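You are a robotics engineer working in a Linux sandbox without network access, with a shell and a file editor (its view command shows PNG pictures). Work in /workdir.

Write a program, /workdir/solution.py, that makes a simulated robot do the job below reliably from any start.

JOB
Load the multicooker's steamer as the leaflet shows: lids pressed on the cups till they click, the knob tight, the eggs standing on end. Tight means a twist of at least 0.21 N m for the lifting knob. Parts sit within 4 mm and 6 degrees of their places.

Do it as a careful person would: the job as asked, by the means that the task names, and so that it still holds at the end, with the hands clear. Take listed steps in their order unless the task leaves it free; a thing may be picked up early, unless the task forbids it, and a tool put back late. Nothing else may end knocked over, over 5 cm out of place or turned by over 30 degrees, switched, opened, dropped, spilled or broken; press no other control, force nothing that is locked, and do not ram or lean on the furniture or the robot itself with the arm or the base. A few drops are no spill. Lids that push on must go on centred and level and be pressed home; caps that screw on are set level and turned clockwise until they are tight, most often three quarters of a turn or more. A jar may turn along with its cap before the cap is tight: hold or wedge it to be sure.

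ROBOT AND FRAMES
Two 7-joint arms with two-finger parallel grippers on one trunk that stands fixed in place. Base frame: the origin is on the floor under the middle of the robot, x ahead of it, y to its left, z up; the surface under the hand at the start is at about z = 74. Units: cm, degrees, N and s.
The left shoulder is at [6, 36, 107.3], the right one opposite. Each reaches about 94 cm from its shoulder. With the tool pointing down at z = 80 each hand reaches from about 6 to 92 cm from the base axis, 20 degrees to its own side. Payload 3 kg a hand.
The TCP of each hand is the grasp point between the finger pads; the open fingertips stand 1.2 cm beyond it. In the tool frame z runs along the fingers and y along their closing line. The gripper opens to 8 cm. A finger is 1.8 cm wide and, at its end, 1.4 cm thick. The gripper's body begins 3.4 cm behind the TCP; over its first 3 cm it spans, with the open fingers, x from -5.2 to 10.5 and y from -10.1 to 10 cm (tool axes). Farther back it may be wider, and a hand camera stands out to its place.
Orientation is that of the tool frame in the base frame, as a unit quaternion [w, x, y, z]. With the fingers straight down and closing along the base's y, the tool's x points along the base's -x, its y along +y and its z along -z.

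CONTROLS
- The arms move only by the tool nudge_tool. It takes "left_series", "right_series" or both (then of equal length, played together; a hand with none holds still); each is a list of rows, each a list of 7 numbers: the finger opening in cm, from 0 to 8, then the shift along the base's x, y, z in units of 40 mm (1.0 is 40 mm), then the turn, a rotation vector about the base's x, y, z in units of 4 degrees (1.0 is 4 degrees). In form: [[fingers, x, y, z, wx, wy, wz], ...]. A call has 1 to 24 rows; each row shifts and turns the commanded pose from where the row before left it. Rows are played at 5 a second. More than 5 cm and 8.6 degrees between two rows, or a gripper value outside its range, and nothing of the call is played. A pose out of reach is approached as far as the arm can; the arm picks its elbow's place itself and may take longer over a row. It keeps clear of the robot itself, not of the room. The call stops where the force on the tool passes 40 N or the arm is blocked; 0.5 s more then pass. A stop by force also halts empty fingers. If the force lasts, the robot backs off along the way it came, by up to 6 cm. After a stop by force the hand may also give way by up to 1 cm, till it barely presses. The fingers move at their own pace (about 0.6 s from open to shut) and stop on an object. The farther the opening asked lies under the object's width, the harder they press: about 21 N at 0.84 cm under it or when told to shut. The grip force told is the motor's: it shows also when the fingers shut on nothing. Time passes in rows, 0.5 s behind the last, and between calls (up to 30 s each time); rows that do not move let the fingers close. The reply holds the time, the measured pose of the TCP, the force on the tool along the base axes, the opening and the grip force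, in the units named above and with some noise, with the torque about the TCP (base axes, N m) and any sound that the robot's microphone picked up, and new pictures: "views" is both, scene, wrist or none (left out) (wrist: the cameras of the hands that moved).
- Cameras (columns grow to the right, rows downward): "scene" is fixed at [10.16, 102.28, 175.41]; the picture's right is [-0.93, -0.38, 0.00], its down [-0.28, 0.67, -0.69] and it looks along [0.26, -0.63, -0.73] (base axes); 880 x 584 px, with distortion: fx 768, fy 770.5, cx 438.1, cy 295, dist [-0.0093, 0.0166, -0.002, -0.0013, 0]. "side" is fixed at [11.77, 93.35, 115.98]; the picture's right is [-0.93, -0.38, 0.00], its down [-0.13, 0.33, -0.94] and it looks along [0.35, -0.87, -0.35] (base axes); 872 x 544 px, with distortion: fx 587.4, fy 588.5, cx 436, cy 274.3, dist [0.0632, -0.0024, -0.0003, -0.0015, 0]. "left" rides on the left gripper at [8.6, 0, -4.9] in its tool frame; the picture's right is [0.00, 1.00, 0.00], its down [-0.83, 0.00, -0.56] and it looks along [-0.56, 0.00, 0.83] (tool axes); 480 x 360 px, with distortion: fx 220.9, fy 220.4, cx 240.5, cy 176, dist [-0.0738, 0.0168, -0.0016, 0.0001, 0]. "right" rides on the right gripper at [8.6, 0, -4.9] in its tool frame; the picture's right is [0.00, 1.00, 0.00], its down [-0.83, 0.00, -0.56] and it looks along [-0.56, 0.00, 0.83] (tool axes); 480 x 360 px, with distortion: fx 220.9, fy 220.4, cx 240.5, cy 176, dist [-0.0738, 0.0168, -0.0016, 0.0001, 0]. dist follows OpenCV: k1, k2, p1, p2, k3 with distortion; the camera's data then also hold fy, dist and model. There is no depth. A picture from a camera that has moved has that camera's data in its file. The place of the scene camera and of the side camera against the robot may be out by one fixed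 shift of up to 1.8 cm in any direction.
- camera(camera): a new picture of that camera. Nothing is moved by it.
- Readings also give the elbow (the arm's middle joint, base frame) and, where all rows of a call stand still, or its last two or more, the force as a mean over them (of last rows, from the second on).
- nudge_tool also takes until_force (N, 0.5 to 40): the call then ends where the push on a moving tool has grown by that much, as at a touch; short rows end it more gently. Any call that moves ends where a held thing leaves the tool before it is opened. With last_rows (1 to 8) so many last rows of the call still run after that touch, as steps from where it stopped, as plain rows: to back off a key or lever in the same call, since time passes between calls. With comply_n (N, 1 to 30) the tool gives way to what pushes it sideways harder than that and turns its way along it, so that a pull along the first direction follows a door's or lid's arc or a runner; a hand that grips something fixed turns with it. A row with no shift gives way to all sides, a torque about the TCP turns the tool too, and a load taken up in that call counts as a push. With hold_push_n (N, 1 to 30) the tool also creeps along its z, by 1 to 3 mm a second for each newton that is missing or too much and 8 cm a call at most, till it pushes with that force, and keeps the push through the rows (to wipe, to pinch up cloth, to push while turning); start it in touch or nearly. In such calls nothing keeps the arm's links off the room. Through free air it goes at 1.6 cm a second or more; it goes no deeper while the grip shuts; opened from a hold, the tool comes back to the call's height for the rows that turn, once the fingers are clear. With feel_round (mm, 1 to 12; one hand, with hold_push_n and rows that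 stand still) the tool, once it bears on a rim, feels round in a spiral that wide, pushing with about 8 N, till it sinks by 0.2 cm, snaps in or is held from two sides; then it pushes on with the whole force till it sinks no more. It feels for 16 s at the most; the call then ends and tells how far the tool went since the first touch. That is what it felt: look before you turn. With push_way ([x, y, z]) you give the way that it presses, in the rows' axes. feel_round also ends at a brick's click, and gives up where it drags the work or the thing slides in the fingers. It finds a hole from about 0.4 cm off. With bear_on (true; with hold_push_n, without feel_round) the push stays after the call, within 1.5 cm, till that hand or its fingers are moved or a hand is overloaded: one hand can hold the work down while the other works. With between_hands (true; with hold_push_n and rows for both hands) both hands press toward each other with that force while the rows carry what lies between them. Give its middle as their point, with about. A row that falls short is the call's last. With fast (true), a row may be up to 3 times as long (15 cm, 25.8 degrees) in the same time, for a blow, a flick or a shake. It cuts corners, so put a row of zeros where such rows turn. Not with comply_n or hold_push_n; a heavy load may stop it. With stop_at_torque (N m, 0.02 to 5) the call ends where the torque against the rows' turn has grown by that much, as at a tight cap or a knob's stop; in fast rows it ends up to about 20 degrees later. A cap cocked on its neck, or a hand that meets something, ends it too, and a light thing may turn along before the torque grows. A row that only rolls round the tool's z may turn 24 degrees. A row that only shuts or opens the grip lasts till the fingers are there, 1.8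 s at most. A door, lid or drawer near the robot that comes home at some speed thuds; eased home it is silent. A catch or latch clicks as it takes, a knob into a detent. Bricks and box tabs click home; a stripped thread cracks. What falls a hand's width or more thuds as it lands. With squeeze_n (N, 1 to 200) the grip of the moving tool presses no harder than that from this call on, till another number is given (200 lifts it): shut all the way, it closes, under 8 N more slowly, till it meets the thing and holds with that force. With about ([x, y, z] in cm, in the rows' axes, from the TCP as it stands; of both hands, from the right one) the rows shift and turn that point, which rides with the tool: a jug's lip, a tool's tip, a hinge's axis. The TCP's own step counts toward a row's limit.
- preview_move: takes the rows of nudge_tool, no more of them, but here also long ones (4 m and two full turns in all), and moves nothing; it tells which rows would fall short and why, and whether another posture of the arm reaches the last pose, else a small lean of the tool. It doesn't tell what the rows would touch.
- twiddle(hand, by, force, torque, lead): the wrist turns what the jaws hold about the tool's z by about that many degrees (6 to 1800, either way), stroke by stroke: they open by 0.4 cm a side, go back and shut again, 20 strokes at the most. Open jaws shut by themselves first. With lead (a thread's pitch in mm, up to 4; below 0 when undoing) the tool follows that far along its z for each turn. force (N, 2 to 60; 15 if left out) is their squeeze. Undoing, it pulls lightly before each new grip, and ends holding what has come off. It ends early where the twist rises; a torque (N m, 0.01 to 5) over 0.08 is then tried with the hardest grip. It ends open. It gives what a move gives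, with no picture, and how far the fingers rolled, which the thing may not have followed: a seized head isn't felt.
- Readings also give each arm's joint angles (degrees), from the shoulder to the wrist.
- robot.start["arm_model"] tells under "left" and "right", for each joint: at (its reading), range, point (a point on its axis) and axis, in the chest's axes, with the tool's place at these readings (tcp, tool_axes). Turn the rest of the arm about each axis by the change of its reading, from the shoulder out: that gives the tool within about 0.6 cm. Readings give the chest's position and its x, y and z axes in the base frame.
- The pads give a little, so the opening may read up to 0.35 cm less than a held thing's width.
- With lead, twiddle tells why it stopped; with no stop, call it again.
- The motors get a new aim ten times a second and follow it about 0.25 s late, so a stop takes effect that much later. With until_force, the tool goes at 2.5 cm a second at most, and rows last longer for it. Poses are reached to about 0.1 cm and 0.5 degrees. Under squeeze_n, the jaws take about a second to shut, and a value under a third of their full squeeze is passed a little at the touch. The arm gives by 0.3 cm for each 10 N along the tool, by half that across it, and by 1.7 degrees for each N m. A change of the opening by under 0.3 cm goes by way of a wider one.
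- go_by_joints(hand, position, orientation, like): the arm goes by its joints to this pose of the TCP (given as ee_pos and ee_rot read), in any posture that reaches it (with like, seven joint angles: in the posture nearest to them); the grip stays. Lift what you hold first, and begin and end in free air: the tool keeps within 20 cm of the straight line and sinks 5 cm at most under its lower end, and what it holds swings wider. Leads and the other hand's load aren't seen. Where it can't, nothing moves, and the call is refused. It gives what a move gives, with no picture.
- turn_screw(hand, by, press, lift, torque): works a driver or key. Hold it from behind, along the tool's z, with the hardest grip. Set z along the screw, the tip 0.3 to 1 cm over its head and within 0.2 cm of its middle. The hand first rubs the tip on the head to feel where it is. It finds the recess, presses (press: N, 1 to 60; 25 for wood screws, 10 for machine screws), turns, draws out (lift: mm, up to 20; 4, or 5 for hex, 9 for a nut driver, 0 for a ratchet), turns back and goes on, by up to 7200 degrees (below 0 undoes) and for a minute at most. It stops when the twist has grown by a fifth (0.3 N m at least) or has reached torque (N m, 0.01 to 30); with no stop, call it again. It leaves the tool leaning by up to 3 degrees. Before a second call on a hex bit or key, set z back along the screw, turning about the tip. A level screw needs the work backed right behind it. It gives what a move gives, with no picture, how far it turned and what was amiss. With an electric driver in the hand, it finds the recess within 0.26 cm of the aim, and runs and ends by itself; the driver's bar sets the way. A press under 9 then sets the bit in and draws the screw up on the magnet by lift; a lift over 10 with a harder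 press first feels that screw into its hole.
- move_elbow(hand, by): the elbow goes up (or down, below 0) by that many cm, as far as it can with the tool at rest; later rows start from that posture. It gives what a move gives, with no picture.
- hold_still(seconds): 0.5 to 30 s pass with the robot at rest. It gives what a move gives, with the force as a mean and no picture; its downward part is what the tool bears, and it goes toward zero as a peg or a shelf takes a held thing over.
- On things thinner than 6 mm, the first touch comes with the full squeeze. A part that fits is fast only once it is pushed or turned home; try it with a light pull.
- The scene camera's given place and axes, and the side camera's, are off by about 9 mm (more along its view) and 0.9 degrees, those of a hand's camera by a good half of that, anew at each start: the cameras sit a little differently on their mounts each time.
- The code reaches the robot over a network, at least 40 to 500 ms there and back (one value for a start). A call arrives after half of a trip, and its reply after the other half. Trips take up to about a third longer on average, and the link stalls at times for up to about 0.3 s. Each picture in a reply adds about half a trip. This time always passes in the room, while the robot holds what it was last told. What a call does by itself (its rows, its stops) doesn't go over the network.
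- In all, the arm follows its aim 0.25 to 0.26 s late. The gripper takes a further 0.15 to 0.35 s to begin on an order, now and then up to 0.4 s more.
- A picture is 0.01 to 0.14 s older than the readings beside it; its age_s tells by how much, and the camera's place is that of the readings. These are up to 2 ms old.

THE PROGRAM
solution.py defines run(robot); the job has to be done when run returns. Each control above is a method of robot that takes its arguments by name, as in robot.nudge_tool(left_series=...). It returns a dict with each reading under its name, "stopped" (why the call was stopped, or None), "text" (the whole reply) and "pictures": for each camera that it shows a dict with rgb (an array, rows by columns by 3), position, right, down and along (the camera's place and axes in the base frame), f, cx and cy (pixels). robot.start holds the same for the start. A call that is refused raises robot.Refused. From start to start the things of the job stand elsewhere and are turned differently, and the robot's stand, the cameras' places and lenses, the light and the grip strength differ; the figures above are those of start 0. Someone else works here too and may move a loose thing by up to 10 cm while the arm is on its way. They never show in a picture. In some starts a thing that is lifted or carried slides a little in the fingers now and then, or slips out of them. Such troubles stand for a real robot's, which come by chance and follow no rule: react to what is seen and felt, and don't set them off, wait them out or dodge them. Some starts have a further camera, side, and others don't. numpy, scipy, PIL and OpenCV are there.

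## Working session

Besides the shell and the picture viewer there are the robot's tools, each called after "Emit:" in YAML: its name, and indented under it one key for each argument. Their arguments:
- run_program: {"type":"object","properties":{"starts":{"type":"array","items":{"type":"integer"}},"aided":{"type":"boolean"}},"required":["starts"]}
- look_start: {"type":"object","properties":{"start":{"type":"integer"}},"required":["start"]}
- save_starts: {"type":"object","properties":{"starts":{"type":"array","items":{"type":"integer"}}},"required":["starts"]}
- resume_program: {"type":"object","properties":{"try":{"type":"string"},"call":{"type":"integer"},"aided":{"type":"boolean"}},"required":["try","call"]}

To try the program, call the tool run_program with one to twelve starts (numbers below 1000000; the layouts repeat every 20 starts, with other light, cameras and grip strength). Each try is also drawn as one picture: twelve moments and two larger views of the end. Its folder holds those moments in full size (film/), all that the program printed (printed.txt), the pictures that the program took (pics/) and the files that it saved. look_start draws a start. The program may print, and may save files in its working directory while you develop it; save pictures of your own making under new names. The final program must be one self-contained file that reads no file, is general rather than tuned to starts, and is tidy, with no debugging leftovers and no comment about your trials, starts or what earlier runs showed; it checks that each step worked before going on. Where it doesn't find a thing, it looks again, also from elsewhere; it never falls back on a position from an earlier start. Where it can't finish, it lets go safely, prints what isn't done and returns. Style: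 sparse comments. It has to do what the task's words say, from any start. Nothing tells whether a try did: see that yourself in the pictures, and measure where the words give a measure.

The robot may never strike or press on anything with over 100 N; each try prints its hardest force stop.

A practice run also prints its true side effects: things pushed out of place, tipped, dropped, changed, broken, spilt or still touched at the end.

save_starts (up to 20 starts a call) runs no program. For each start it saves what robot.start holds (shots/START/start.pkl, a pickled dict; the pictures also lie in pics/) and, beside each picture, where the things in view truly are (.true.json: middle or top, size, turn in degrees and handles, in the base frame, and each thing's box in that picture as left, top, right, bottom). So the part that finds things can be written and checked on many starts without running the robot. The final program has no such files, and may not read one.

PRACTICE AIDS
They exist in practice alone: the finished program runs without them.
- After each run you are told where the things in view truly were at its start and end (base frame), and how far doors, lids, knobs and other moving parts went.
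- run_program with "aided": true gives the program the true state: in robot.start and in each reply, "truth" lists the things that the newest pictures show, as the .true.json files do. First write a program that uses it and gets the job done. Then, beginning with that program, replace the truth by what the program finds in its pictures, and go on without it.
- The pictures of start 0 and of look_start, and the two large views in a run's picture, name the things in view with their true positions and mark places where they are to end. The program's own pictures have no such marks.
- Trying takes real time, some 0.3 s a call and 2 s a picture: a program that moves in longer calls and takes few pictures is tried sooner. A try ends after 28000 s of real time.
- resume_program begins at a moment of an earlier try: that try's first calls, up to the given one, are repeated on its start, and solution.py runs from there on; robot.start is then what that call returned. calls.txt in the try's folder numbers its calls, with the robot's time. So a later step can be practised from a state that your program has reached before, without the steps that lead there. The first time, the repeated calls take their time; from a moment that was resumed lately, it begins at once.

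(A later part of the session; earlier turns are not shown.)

```bash
cd /workdir; cat src/b_vision.py
```

```text
# ---------------------------------------------------------------- the parts

SEATS = polar(5.6, 45 + 90 * np.arange(4), .4)
DOTS = (SEATS[:, None] + np.vstack([[0, 0, 0], polar(1.4, 45 * np.arange(8))])).reshape(-1, 3)
HOLES = polar(6.2, 60 * np.arange(6))
EGG_RADII, EGG_MIDDLE, EGG_TAPER = np.array([2.18, 2.18, 2.84]), np.array([0, 0, 2.84]), .105
SYMMETRY = {'base': 90, 'rack': 60}

# Stacked cylinders (radius, from, to), measured from the foot.
SOLIDS = {
    'base': [(9.2, 0, 1.6), (.65, 1.6, 10.2), (.25, 10.2, 11.4)],
    'cup': [(2.65, 0, 4.2)],
    'lid': [(2.33, 0, .5), (2.75, .5, .8), (.8, .8, 2.3)],
    'sleeve': [(1.25, 0, 6.8)],
    'rack': [(9., 0, .4), (1.4, .4, 2.)],
    'knob': [(.87, 0, 2.8), (1.55, 2.8, 4.1), (1.3, 4.1, 4.4)],
    'egg': [(1.2, 0, 5.68), (1.6, .5, 5.35), (1.95, 1.1, 4.9), (2.19, 1.9, 4.3)],
    'cell': [(3.4, 0, 2.1)],
}
# Circular edges (x, y, z, radius, face); face is 1 on a top, -1 on a bottom, 0 on a wall.
RINGS = {
    'base': [(0, 0, 1.6, 9.2, 1)] + [(x, y, 1.6, 2.75, 1) for x, y, _ in SEATS],
    'cup': [(0, 0, 4.18, 2.65, 1), (0, 0, 4.16, 2.34, 1), (0, 0, 3.44, 2.64, 0), (0, 0, .29, 2.62, -1)],
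    'lid': [(0, 0, .78, 2.75, 1), (0, 0, .5, 2.75, -1), (0, 0, 2.3, .76, 1)],
    'sleeve': [(0, 0, 6.8, 1.25, 1), (0, 0, 6.8, .85, 1), (0, 0, 0, 1.25, -1)],
    'rack': [(0, 0, .4, 9., 1), (0, 0, 2., 1.42, 1)] + [(x, y, .4, 1.78, 1) for x, y, _ in HOLES],
    'knob': [(0, 0, 4.4, 1.3, 1), (0, 0, 2.85, 1.56, -1), (0, 0, 1.15, .78, 0), (0, 0, 0, .87, -1)],
}
SIDES = {
    'base': [(.65, 1.6, 10.2)],
    'cup': [(2.62, .5, 4.2)],
    'lid': [(.82, .9, 2.2)],
    'sleeve': [(1.25, 0, 6.8)],
    'rack': [],
    'knob': [(.8, 1.1, 2.3), (1.55, 2.85, 4.1)],
}
# Redness and blueness against the table's, and their spread.
TINTS = {
    'base': (-.16, .17, .1), 'rack': (-.16, .17, .1), 'knob': (-.16, .17, .1), 'sleeve': (-.14, .15, .1),
    'cup': (.11, -.29, .11), 'lid': (-.8, .13, .3), 'egg': (.11, -.13, .07),
    'tray': (-.3, .27, .07), 'leaflet': (-.16, .15, .08),
}
# Where that colour shows: a circle's radius and height.
SWATCHES = {'base': (8.8, 1.6), 'rack': (3.2, .4), 'cup': (.8, 3.7), 'lid': (1.9, .8), 'sleeve': (.5, 3.4),
            'knob': (.7, 3.4), 'egg': (1., 2.85)}


def egg_shell(directions):
    """Maps the unit sphere to an egg that stands on its pointed end."""
    return directions * EGG_RADII * (1 + directions[:, 2:] * [EGG_TAPER, EGG_TAPER, 0]) + EGG_MIDDLE


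class Thing:
    def __init__(self, kind, p, R=np.eye(3), load=()):
        self.kind, self.p, self.R, self.load = kind, np.array(p, float), R, list(load)
        self.score = 0.

    def world(self, local):
        return self.p + np.asarray(local, float) @ self.R.T

    def local(self, points):
        return (points - self.p) @ self.R

    def carrying(self, other):
        """Takes a thing from this one's frame to the robot's."""
        return Thing(other.kind, self.world(other.p), self.R @ other.R)

    def relative(self, other):
        return Thing(other.kind, self.local(other.p), self.R.T @ other.R)

    def parts(self):
        return [Thing(self.kind, self.p, self.R)] + [self.carrying(thing) for thing in self.load]

    @property
    def height(self):
        return max(top for _, _, top in SOLIDS[self.kind])

    @property
    def radius(self):
        return max(r for r, _, _ in SOLIDS[self.kind])

    @property
    def middle(self):
        return self.world(UP * self.height / 2)

    @property
    def bottom(self):
        return self.middle[2] - norm(self.R[2] * EGG_RADII) if self.kind == 'egg' else self.skin()[:, 2].min()

    @property
    def tilt(self):
        return float(np.degrees(np.arccos(np.clip(self.R[2, 2], -1, 1))))

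    def moved(self, shift, rotation=(0, 0, 0)):
        Q = turn(rotation)
        return Thing(self.kind, self.middle + shift + Q @ (self.p - self.middle), Q @ self.R, self.load)

    def swatch(self):
        radius, z = SWATCHES[self.kind]
        return self.world(polar(radius, np.arange(0, 360, 45), z))

    def own_edges(self, eye, spacing):
        e = self.local(eye)
        if self.kind == 'egg':
            e = (e - EGG_MIDDLE) / EGG_RADII
            a = unit(np.cross(e, [.31, .95, .03]))
            b = unit(np.cross(e, a))
            c = polar(1, np.linspace(0, 360, int(15 / spacing), endpoint=False))
            P = self.world(egg_shell(e / (e @ e) + np.sqrt(max(1 - 1 / (e @ e), 0)) * (c[:, :1] * a + c[:, 1:2] * b)))
            return P, unit(np.roll(P, 1, 0) - np.roll(P, -1, 0))
        P, T = [], []
        for x, y, z, r, face in RINGS[self.kind]:
            out = polar(1, np.linspace(0, 360, max(6, int(6.3 * r / spacing)), endpoint=False))
            out = out[(out @ (e - [x, y, z]) > r) | (face * (e[2] - z) > 0)]
            P.append(out * r + [x, y, z])
            T.append(np.cross(UP, out))
        for r, low, high in SIDES[self.kind]:
            if norm(e[:2]) > 1.5 * r:
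                z = np.arange(low + spacing / 2, high, spacing)
                for sign in (-1, 1):
                    P.append(polar(r, bearing(e) + sign * np.degrees(np.arccos(r / norm(e[:2]))), z))
                    T.append(np.tile(UP, (len(z), 1)))
        return self.world(np.vstack(P)), np.vstack(T) @ self.R.T

    def outline(self, eye, spacing, others=()):
        """Points and tangents of the edges in sight from eye."""
        parts, found = self.parts(), []
        for part in parts:
            P, T = part.own_edges(eye, spacing)
            seen = np.ones(len(P), bool) if part.kind == 'egg' else ~part.hides(P, eye, -.15)
            for other in parts + list(others):
                if other is not part:
                    seen &= ~other.hides(P, eye, -.02)
            found.append((P[seen], T[seen]))
        return tuple(np.vstack(a) for a in zip(*found))

    def hides(self, points, eye, margin):
        a = self.local(points)
        d = self.local(eye) - a
        dd, ad = (d[:, :2] ** 2).sum(1) + 1e-9, (a[:, :2] * d[:, :2]).sum(1)
        hidden = np.zeros(len(a), bool)
        for r, low, high in SOLIDS[self.kind]:
            root = np.sqrt(np.maximum(ad ** 2 - dd * ((a[:, :2] ** 2).sum(1) - (r + margin) ** 2), 0))
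            slab = (np.array([[low - margin], [high + margin]]) - a[:, 2]) / (d[:, 2] + 1e-9)
            enter = np.maximum(np.maximum((-ad - root) / dd, slab.min(0)), 0)
            hidden |= np.minimum(np.minimum((-ad + root) / dd, slab.max(0)), 1) > enter + 1e-6
        return hidden

    def columns(self):
        """Upright cylinders (x, y, radius, top) that cover the thing."""
        lean, found = np.sin(np.radians(self.tilt)), []
        for r, low, high in SOLIDS[self.kind]:
            for z in np.linspace(high, low, 1 + int(2 * (high - low) * lean)):
                x, y, level = self.world(UP * z)
                found.append((x, y, max(r, .7), level + r * lean))
        return np.array(found)

    def skin(self):
        return self.world(np.vstack([polar(r, np.linspace(0, 360, 8 + int(5 * r)), z)
                                     for r, low, high in SOLIDS[self.kind] for z in (low, high)]))


# ---------------------------------------------------------------- seeing

CAMERA_AT = np.array([8.6, 0, -4.86])
CAMERA_AXES = Rotation.from_matrix([[0, -.8263, -.5632], [1, 0, 0], [0, -.5632, .8263]]).as_matrix()


def grid(xs, ys, zs):
    return np.stack(np.meshgrid(xs, ys, zs, indexing='ij'), -1).reshape(-1, 3).astype(float)


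def sample(image, uv):
    flat = np.ascontiguousarray(uv, np.float32).reshape(len(uv), -1, 2)
    return cv2.remap(image, flat, None, cv2.INTER_LINEAR).reshape(uv.shape[:-1] + image.shape[2:])


class View:
    """A wrist picture. mount: the camera's shift and turn on its holder; wood: the table's colour in it."""

    def __init__(self, reply, side, mount, wood):
        picture = reply['pictures'][side]
        self.reply, self.side, self.wood, self.likenesses = reply, side, wood, {}
        self.focal = np.float32([picture['f'], picture.get('fy', picture['f'])])
        self.centre = np.float32([picture['cx'], picture['cy']])
        self.dist = [float(k) for k in picture.get('dist', np.zeros(5))]
        axes = Rotation.from_matrix(np.array([picture[k] for k in ('right', 'down', 'along')]).T).as_matrix()
        self.tool = Thing('tool', reply[side + '_ee_pos'], axes @ CAMERA_AXES.T)
        self.eye, self.R = self.tool.world(CAMERA_AT) + axes @ mount[:3], axes @ turn(mount[3:])

    def project(self, points):
        q = (points - self.eye.astype(points.dtype)) @ self.R.astype(points.dtype)
        depth = np.maximum(q[..., 2], .4 * np.hypot(q[..., 0], q[..., 1]) + .01)
        x, y = q[..., 0] / depth, q[..., 1] / depth
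        k1, k2, p1, p2, k3 = self.dist
        rr = x * x + y * y
        gain = 1 + rr * (k1 + rr * (k2 + rr * k3)) + 2 * (p1 * y + p2 * x)
        return np.stack([x * gain + p2 * rr, y * gain + p1 * rr], -1) * self.focal + self.centre

    def pixel(self, point):
        return norm(point - self.eye) / float(self.focal[0])

    @cached_property
    def rgb(self):
        return self.reply['pictures'][self.side]['rgb'].astype(np.float32)

    @cached_property
    def clear(self):
        """1 where neither the border nor a finger is in the way."""
        mask = np.zeros(self.rgb.shape[:2], np.float32)
        mask[3:-8, 3:-3] = 1
        half = self.reply[self.side + '_finger_gap'] / 2
        for sign in (-1, 1):
            cuts = [grid((-x, x), (sign * (half + inner), sign * (half + outer)), [z]) for x, inner, outer, z in
                    ((1, -.1, 1.5, 1.25), (1.1, -.1, 1.7, -.7), (1.2, .6, 2.8, -2.4), (1.3, .2, 2.9, -3.6))]
            for a, b in zip(cuts, cuts[1:]):
                uv = self.project(self.tool.world(np.vstack([a, b])))
                cv2.fillConvexPoly(mask, cv2.convexHull(uv.round().astype(np.int32)), 0)
        return mask

    @cached_property
    def colour(self):
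        """Log brightness, redness and blueness."""
        light = np.log(cv2.GaussianBlur(self.rgb, (0, 0), .7) + 6).mean(2)
        r, g, b = np.log(cv2.GaussianBlur(self.rgb, (0, 0), 1) + 25).transpose(2, 0, 1)
        return np.dstack([light, r - g, b - g])

    def colours_at(self, points):
        uv = self.project(points)
        return sample(self.colour, uv)[sample(self.clear, uv) > .99]

    @cached_property
    def edges(self):
        """Edge direction as a doubled angle, scaled by how distinct the edge is, and the clear mask."""
        image = self.colour * np.float32([1, 2, 2])
        gx, gy = (cv2.Sobel(image, -1, a, 1 - a, scale=1 / 8) for a in (1, 0))
        power = (gx * gx + gy * gy).sum(2) + .05 ** 2
        field = np.dstack([(gx * gx - gy * gy).sum(2) / power, 2 * (gx * gy).sum(2) / power, np.ones_like(power)])
        return field * self.clear[..., None]

    def likeness(self, kind):
        """How much each pixel has the kind's colour, and the clear mask."""
        if kind not in self.likenesses:
            light, red, blue = (self.colour - self.wood).transpose(2, 0, 1)
            u, v, spread = TINTS[kind]
            like = np.exp(-.5 * ((red - u) ** 2 + (blue - v) ** 2) / spread ** 2)
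            if kind in ('sleeve', 'knob'):
                like = np.maximum(like * np.clip(1.5 - 3 * light, 0, 1), np.clip(-1 - 2 * light, 0, 1))
            if kind == 'leaflet':
                like *= np.clip(.5 + 2 * light, 0, 1)
            self.likenesses[kind] = np.dstack([like * self.clear, self.clear]).astype(np.float32)
        return self.likenesses[kind]

    def contour(self, thing, others=(), spacing=None):
        """The thing's edge points in sight, with their pixels and the edge normals there."""
        P, T = thing.outline(self.eye, spacing or max(2.5 * self.pixel(thing.middle), thing.radius / 25), others)
        uv = self.project(P)
        return P, uv, unit(self.project(P + .01 * T) - uv)[:, ::-1] * [1, -1]


def doubled(n):
    return np.stack([n[:, 0] ** 2 - n[:, 1] ** 2, 2 * n[:, 0] * n[:, 1]], -1)


def tint(kind, views, points):
    """How much the points of each row have the kind's colour."""
    total = sum(sample(view.likeness(kind), view.project(points)).mean(1) for view in views)
    return total[:, 0] / np.maximum(total[:, 1], .3)


def agreement(thing, views, others=()):
    """How well the pictures show the thing's edges: near 0 for nothing, near 1 for all."""
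    total, count, whole = 0, 0, max(len(view.contour(thing)[0]) for view in views)
    for view in views:
        P, uv, n = view.contour(thing, others)
        if len(P):
            e = sample(view.edges, uv)
            total, count = total + (e[:, :2] * doubled(n)).sum(), count + e[:, 2].sum()
    return float(total / max(count + .1 * whole, .5 * whole, 1))


def scan(template, views, centre, span, count):
    """The best places for a thing of this height and attitude within span of centre."""
    low, high, side, z = centre[:2] - span, centre[:2] + span, 24, template.middle[2]
    step = 1.8 * min(view.pixel(np.r_[centre[:2], z]) for view in views)
    step = min(step, .32)
    xs, ys = (a + step * np.arange(side * int((b - a) / step / side + 1)) for a, b in zip(low, high))
    score = np.zeros((len(xs), len(ys)))
    offsets = grid(*[(np.arange(side) - (side - 1) / 2) * step] * 2, [0]).astype(np.float32)
    fields = [cv2.GaussianBlur(view.edges, (0, 0), .8) for view in views]
    for i in range(0, len(xs), side):
        for j in range(0, len(ys), side):
            here = template.moved(np.array([xs[i:i + side].mean(), ys[j:j + side].mean(), z]) - template.middle)
            colour = tint(here.kind, views, offsets[:, None] + here.swatch().astype(np.float32))
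            likely = np.nonzero(colour > .25)[0]
            if not len(likely):
                continue
            total, seen = np.zeros((2, side * side))
            for view, field in zip(views, fields):
                if sample(view.clear, view.project(here.middle + offsets[::25])).any() or here.radius > 5:
                    P, _, n = view.contour(here, spacing=.2 + here.radius / 7)
                    e = sample(field, view.project(offsets[likely, None] + P.astype(np.float32)))
                    total[likely] += (e[..., :2] * doubled(n)).sum(2).mean(1)
                    seen[likely] += e[..., 2].mean(1)
            block = total / np.maximum(seen + .3, 1) * np.minimum(2 * colour, 1)
            score[i:i + side, j:j + side] = block.reshape(side, side)
    score *= np.outer(xs < high[0] + 1, ys < high[1] + 1)
    i, j = np.nonzero((score == ndimage.maximum_filter(score, int(2.5 / step) | 1)) & (score > .08))
    best = np.argsort(-score[i, j])[:count]
    return [template.moved(np.array([xs[i[k]], ys[j[k]], z]) - template.middle) for k in best]


def edge_offsets(view, uv, n, reach):
    """For each pixel the distance along n to the most likely edge, and a weight."""
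    t = np.arange(-reach - 2, reach + 2.01, .25)
    path = uv[:, None] + t[None, :, None] * n[:, None]
    along = n[:, None, ::-1] * [1, -1]
    profile = sum(sample(view.rgb, path + k * along) for k in (-1, 0, 1)) / 3
    slope = np.linalg.norm(ndimage.gaussian_filter1d(profile, 2.4, axis=1, order=1), axis=2) * 4
    contrast = slope / (ndimage.gaussian_filter1d(profile.mean(2), 4, axis=1) + 10)
    peak = np.zeros(slope.shape, bool)
    peak[:, 1:-1] = (slope[:, 1:-1] > slope[:, :-2]) & (slope[:, 1:-1] >= slope[:, 2:])
    strength = contrast ** 2 / (contrast ** 2 + .12 ** 2)
    merit = peak * (np.abs(t) <= reach) * strength * np.exp(-.5 * (t / reach) ** 2)
    rows, k = np.arange(len(uv)), merit.argmax(1).clip(1, len(t) - 2)
    a, b, c = (slope[rows, k + d] for d in (-1, 0, 1))
    offset = t[k] + .125 * np.clip((c - a) / np.maximum(2 * b - a - c, 1e-6), -1, 1)
    return offset, (merit[rows, k] > 0) * strength[rows, k] * (sample(view.clear, path[:, 8:-8:4]).min(1) > .99)


def fit(thing, views, slack, others=(), frame=np.eye(3), reaches=(3, 2, 1.5, 1.5)):
    """Lays the thing's edges on the pictures'. slack: how far it may be off, along and about frame's axes."""
    slack, x, now = np.array(slack, float), np.zeros(6), thing
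    for reach in reaches:
        rows, misses, weights = [np.zeros((0, 6))], [[]], [[]]
        for view in views:
            P, uv, n = view.contour(now, others)
            if len(P):
                offset, weight = edge_offsets(view, uv, n, reach)
                pull = np.stack([((view.project(P + .01 * axis) - uv) * n).sum(1) / .01 for axis in frame.T], 1)
                rows.append(np.c_[pull, np.radians(np.cross((P - now.middle) @ frame, pull))] * slack)
                misses.append(offset)
                weights.append(weight / 4)
        J, miss, weight = np.vstack(rows), np.concatenate(misses), np.concatenate(weights)
        step = np.zeros(6)
        for width in np.geomspace(reach, .6, 6):
            w = weight / (1 + ((miss - J @ step) / width) ** 2)
            step = np.linalg.solve(J.T @ (J * w[:, None]) + np.eye(6), J.T @ (miss * w) - x)
        x += step
        now = thing.moved(frame @ (x * slack)[:3], frame @ (x * slack)[3:])
    now.score = agreement(now, views, others)
    return now


def best_of(things, views, others=()):
    return max(things, key=lambda thing: agreement(thing, views, others))


def flat_map(kind, views, z):
    """The kind's colour on a level plane, one cell a centimetre from x = 10, y = -80."""
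    points = grid(np.arange(10, 121), np.arange(-80, 81), [z])
    return tint(kind, views, points[:, None]).reshape(111, 161).astype(np.float32)


def find_patch(image, yaws, inside, outside):
    """Place and yaw at which a flat map is high on the points inside and low on those outside."""
    best = (.15, None, None)
    for yaw in yaws:
        kernel = np.zeros((61, 61), np.float32)
        for points, sign in ((inside, 1), (outside, -1)):
            i, j, _ = ((points @ spin(yaw).T).round().astype(int) + 30).T
            np.add.at(kernel, (i, j), sign / len(points))
        score = cv2.filter2D(image, -1, kernel, borderType=cv2.BORDER_CONSTANT)
        i, j = np.unravel_index(score.argmax(), score.shape)
        if score[i, j] > best[0]:
            best = (score[i, j], np.array([i + 10., j - 80., 0]), yaw)
    return best[1:]


def find_tray(views, table):
    area = grid(np.arange(-12.25, 12.3, .5), np.arange(-8.75, 8.8, .5), [0])
    within = (np.abs(area[:, :2]) < [10.3, 6.9]).all(1)
    p, yaw = find_patch(flat_map('tray', views, table + 2), range(0, 180, 3), area[within], area[~within])
    return None if p is None else Thing('tray', p + UP * table, spin(yaw))


def find_leaflet(views, table):
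    area = grid(np.arange(-2.75, 3, .5), np.arange(-23.75, 24, .5), [0])
    within = (area[:, 0] >= 0) & (np.abs(area[:, 1]) < 21)
    behind = flat_map('leaflet', views, table + .7) * (np.arange(10, 121) > 45)[:, None]
    p, yaw = find_patch(behind, range(-60, 61, 2), area[within], area[~within])
    return None if p is None else Thing('leaflet', p + UP * table, spin(yaw))


def dark_dots(view, size):
    light = view.colour[..., 0]
    blob = cv2.GaussianBlur(light, (0, 0), 1.2 * size) - cv2.GaussianBlur(light, (0, 0), .55 * size)
    y, x = np.nonzero((blob == ndimage.maximum_filter(blob, 5)) & (blob > .07) & (view.clear > 0))

    def top(a, b, c):
        return (c - a) / (2 * np.maximum(2 * b - a - c, 1e-6))
    return np.c_[x + top(blob[y, x - 1], blob[y, x], blob[y, x + 1]),
                 y + top(blob[y - 1, x], blob[y, x], blob[y + 1, x])]


def pair_dots(expected, seen, search, tolerance):
    offsets = seen[None] - expected[:, None]
    shifts = np.vstack([[0, 0], offsets[np.linalg.norm(offsets, axis=2) < search]])
    apart = max((np.linalg.norm(offsets - shift, axis=2) for shift in shifts),
                key=lambda d: np.clip(1 - (d.min(1) / tolerance) ** 2, 0, 1).sum())
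    near = apart.min(1) < tolerance
    return near, seen[apart.argmin(1)[near]]


def calibrate(views, base, base_slack):
    """The camera's mounting error and the base's pose, from the drain holes. Also tells whether they fit."""
    def unpack(x):
        return [View(v.reply, v.side, x[:6], v.wood) for v in views], base.moved(x[6:9], UP * x[9])

    def misses(x):
        cameras, at = unpack(x)
        return np.concatenate([(camera.project(at.world(DOTS[near])) - seen).ravel()
                               for camera, (near, seen) in zip(cameras, pairs)] + [.2 * x / slack])

    slack, x = np.r_[[.5] * 3, [.6] * 3, np.array([1, 1, 1, 3]) * base_slack], np.zeros(10)
    dots = [np.vstack([[-99, -99], dark_dots(view, .28 / view.pixel(base.p))]) for view in views]
    for search, tolerance in ((28, 3.5), (12, 2.5), (0, 1.5), (0, 1)):
        cameras, at = unpack(x)
        pairs = [pair_dots(c.project(at.world(DOTS)), d, search, tolerance) for c, d in zip(cameras, dots)]
        x = least_squares(misses, x, loss='cauchy', f_scale=tolerance / 3).x
    good = np.median([near.sum() for near, _ in pairs]) >= 16 and np.median(np.abs(misses(x))) < .25
    return x[:6], unpack(x)[1], good


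def hexagon_agreement(base, views):
    """How well the post shows a hexagon with a corner on the base's x axis."""
    corners = polar(.69, 60 * np.arange(7), 10.1)
    along = np.repeat(np.diff(corners, axis=0), 5, 0)
    P = base.world(np.repeat(corners[:6], 5, 0) + along * np.tile(np.linspace(.15, .85, 5), 6)[:, None])
    total = 0
    for view in views:
        uv = view.project(P)
        n = unit(view.project(P + .01 * along @ base.R.T) - uv)[:, ::-1] * [1, -1]
        total += (sample(view.edges, uv)[:, :2] * doubled(n)).sum(1).mean()
    return total
```

```bash
cd /workdir; cat src/c_motion.py
```

```text
# ---------------------------------------------------------------- moving

class Mishap(Exception):
    """A step went wrong and may be tried again."""


def pose(p, R):
    return Thing('tool', p, R)


def raised(at, height):
    return Thing(at.kind, at.p + UP * height, at.R, at.load)


def backed(at, distance):
    """A tool pose drawn back upward, square to the fingers' closing line."""
    return pose(at.p + distance * unit(UP - at.R[:, 1] * at.R[2, 1]), at.R)


def angle_between(a, b):
    return norm(turn_of(a.R @ b.R.T))


def block(xs, ys, behind):
    points = grid(*[np.linspace(a, b, 2 + int(b - a)) for a, b in (xs, ys, behind)])
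    shell = ((points == points.min(0)) | (points == points.max(0)))[:, :2].any(1) | (points[:, 2] == behind[0])
    return np.unique(points[shell], axis=0) * [1, 1, -1]


HOUSING = np.vstack([block((-2.9, 2.9), (-10.1, 10.1), (3.4, 3.4)), block((-2.9, 2.9), (-10.1, 10.1), (7, 7))[::3],
                     block((-5.3, -2.7), (-1.6, 1.6), (4.5, 7)), block((7.3, 10.7), (-1.7, 1.7), (4.9, 7.5)),
                     *[polar(5.5, np.arange(0, 360, 20), -behind) for behind in (11, 16, 22)]])


def gripper(gap, held=None):
    """Points on the surface of the hand and of what it holds, in the tool frame."""
    fingers = [grid(np.array([-1, 0, 1]) * np.interp(h, [.5, 2.3], [.9, 1.1]),
                    np.outer([-1, 1], gap / 2 + np.array([0, .5, 1]) * np.interp(h, [.5, 2.3], [1.4, 2.6])), [-h])
               for h in np.linspace(-1.25, 3, 8)]
    return np.vstack(fingers + [HOUSING] + ([held.skin()] if held else []))


def columns_near(points, columns):
    nearest = np.clip(columns[:, :2], points[:, :2].min(0), points[:, :2].max(0))
    return columns[np.abs(columns[:, :2] - nearest).max(1) < columns[:, 2] + 3]


def offsets_to(points, columns):
    """Each point's distance from each column's wall, and its height over the column's top."""
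    aside = np.hypot(points[:, :1] - columns[:, 0], points[:, 1:2] - columns[:, 1]) - columns[:, 2]
    return aside, points[:, 2:] - columns[:, 3]


def clearances(points, columns):
    """The points' distance, up to 3, from each obstacle. columns: x, y, radius, top and the obstacle's number."""
    gaps, near = np.full(int(columns[-1, 4]) + 1, 3.), columns_near(points, columns)
    aside, above = offsets_to(points[points[:, 2] < near[:, 3].max(initial=0) + 3], near)
    np.minimum.at(gaps, near[:, 4].astype(int), np.hypot(np.maximum(aside, 0), np.maximum(above, 0)).min(0, initial=3))
    return gaps


class Hand:
    def __init__(self, robot, side):
        self.robot, self.side, self.sign = robot, side, 1 if side == 'left' else -1
        self.shoulder = np.array([6., 36. * self.sign, 107.3])
        self.opening, self.sounds = 8., ''
        self.held = self.dropped = None
        self.mount, self.wood = np.zeros(6), np.zeros(3, np.float32)
        self.read(robot.start)

    def read(self, reply):
        w, x, y, z = reply[self.side + '_ee_rot']
        self.at = pose(reply[self.side + '_ee_pos'], Rotation.from_quat([x, y, z, w]).as_matrix())
        self.gap, self.joints, self.reply = reply[self.side + '_finger_gap'], reply[self.side + '_joint angles'], reply
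        self.sounds += str(reply.get('heard') or '')

    def call(self, control, **arguments):
        """Returns why the call was stopped, if it was."""
        try:
            self.read(getattr(self.robot, control)(**arguments))
        except self.robot.Refused as refusal:
            raise Mishap('a move was refused (%s)' % refusal)
        stop = self.reply['stopped'] or ''
        if self.held and ('left the tool' in stop or self.gap < GRIPS[self.held.kind].width * .6):
            self.lose()
        return stop

    def lose(self):
        self.dropped, self.held = self.load(), None
        raise Mishap('the %s slipped out of the fingers' % self.dropped.kind)

    def load(self):
        return self.at.carrying(self.held)

    def heading(self, at):
        """The tool's yaw, counted so that the wrist's stop is never crossed."""
        middle = bearing(at.p - self.shoulder) - 45 * self.sign
        return middle + wrap(yaw_of(at.R) - middle)

    def strain(self, at):
        """How awkward a pose is for the arm; infinite out of reach."""
        inward = at.local(self.shoulder) * [1, 1, 0]
        wrist = at.world(8.8 * unit(inward) - 20.7 * UP) - self.shoulder
        span, twist = norm(wrist), (self.heading(at) - bearing(at.p - self.shoulder)) * self.sign
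        if not (19.5 < span < 71 and -190 < twist < 100):
            return np.inf
        droop = np.arccos((span ** 2 + 39.3 ** 2 - 32.7 ** 2) / (2 * 39.3 * span)) - np.arcsin(wrist[2] / span)
        ahead, aside, up = at.R[:, 2] @ spin(bearing(wrist)) @ turn([0, np.degrees(droop) + 12, 0])
        bend = bearing([ahead, -up])
        # With the tool nearly in line with the forearm, a small lean to the side flips the wrist.
        flip = max(12 - bend, 0) * min(1.5 * abs(aside), .25) + max(-bend, 0) / 15
        across = max(-self.sign * at.p[1], 0)
        return (max(span - 66, 27 - span, 0) / 3) ** 2 + ((twist + 10) / 90) ** 2 + (across / 20) ** 3 + flip ** 2

    @property
    def wound_up(self):
        return abs(self.joints[2]) > 65 or abs(self.joints[4]) > 75

    def between(self, a, b, fractions):
        """Poses on the way from a to b; the way bends round the shoulder."""
        first, last = self.heading(a), self.heading(b)
        lean = spin(-first) @ a.R
        change = turn_of(spin(-last) @ b.R @ lean.T)
        nearest = min(norm((a.p - self.shoulder)[:2]), norm((b.p - self.shoulder)[:2]), 34)
        poses = []
        for t in fractions:
            p = a.p + t * (b.p - a.p)
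            out = (p - self.shoulder) * [1, 1, 0]
            poses.append(pose(p + unit(out) * max(nearest - norm(out), 0),
                              spin(first + t * (last - first)) @ turn(t * change) @ lean))
        return poses

    def eased(self, a, b):
        t = np.linspace(0, 1, 21)
        rows = np.array(self.rows(self.between(a, b, t), a))
        shifts, turns = np.linalg.norm(rows[:, 1:4], axis=1), np.linalg.norm(rows[:, 4:], axis=1)
        time = np.cumsum(np.maximum(shifts / (.45 if self.held else 1), turns / 1.85))
        s = np.linspace(0, 1, 3 + int(1.5 * time[-1]))[1:]
        return self.between(a, b, np.interp(s * s * (3 - 2 * s) * time[-1], time, t)) if time[-1] > .005 else []

    def rows(self, poses, start=None):
        return [[float(x) for x in (self.opening, *(b.p - a.p) / 4, *turn_of(b.R @ a.R.T) / 4)]
                for a, b in zip([start or self.at] + poses, poses)]

    def follow(self, poses, **options):
        """Plays the poses, one a row; tells whether it got through without a stop."""
        rows = self.rows(poses)
        return not any(self.call('nudge_tool', **{self.side + '_series': rows[k:k + 24]}, **options)
                       for k in range(0, len(rows), 24))

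    def rest(self, rows, **options):
        self.follow([self.at] * rows, **options)

    def look(self):
        self.rest(1, views='wrist')
        return View(self.reply, self.side, self.mount, self.wood)

    def move(self, *stops):
        poses = [p for a, b in zip((self.at,) + stops, stops) for p in self.eased(a, b)]
        if poses and not self.follow(poses + [stops[-1]]):
            raise Mishap('the %s arm was stopped on its way' % self.side)

    def settle(self, target, within):
        """Corrects the pose, but not against resistance."""
        for _ in range(4):
            if norm((target.p - self.at.p) * [1, 1, .5]) < within and angle_between(target, self.at) < 8 * within:
                break
            if not self.follow(self.eased(self.at, target) + [target], until_force=8):
                break

    def reaches(self, *stops):
        fractions = np.linspace(0, 1, 1 + 24 // len(stops))[1:]
        poses = [p for a, b in zip((self.at,) + stops, stops) for p in self.between(a, b, fractions)]
        try:
            return 'fall short' not in self.robot.preview_move(**{self.side + '_series': self.rows(poses)})['text']
        except self.robot.Refused:
            return True

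    def unwind(self):
        """Returns to a plain posture, with the tool where it is."""
        azimuth = bearing(self.at.p - self.shoulder)
        self.call('go_by_joints', hand=self.side, position=self.reply[self.side + '_ee_pos'],
                  orientation=self.reply[self.side + '_ee_rot'],
                  like=[self.sign * -azimuth, -30, 0, 155, 0, 55, self.sign * (self.heading(self.at) - azimuth)])

    def creep(self, target, force, step):
        """Goes straight to target until the push grows by force; tells whether it got there."""
        count = 1 + int(norm(target.p - self.at.p) / step + angle_between(target, self.at) / 4)
        return self.follow(self.between(self.at, target, np.arange(1, count + 1) / count), until_force=force)

    def lower(self, target, force, step, enough=.15):
        """Creeps down to target, past mere grazes; tells how far over it the tool ends."""
        for attempt in range(5):
            before = self.at.p[2]
            arrived = self.creep(target, force, step)
            if arrived or self.at.p[2] - target.p[2] < enough or (attempt and before - self.at.p[2] < .15):
                break
            step = min(step, .15)
        return self.at.p[2] - target.p[2]

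    def nestle(self, floor):
        """Pushes down lightly and gives way sideways, till the held part has centred itself."""
        for attempt in range(4):
            before = self.at.p[2]
            self.rest(8, hold_push_n=4, comply_n=1, push_way=[0, 0, -1])
            if before - self.at.p[2] < .1 or self.at.p[2] < floor:
                break

    def feel_round(self):
        self.rest(3, hold_push_n=8, feel_round=3, push_way=[0, 0, -1])

    def set_fingers(self, opening, squeeze=200):
        self.opening = opening
        self.rest(2, squeeze_n=squeeze)

    def twiddle(self, angle, calls, **options):
        """Turns a screw cap till something stops it, and unwinds the open hand afterwards."""
        start = self.at
        any(self.call('twiddle', hand=self.side, by=angle, force=15, lead=float(np.sign(angle)), **options)
            for _ in range(calls))
        self.opening = max(self.gap, 4.8)
        self.rest(1)
        rough = self.sign * (self.joints[6] - self.joints[0] - self.joints[2])
        back = self.heading(start) - rough - wrap(yaw_of(self.at.R) - rough)
        self.follow([pose(self.at.p, spin(a) @ self.at.R) for a in np.linspace(0, back, 2 + int(abs(back) / 8))])
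```

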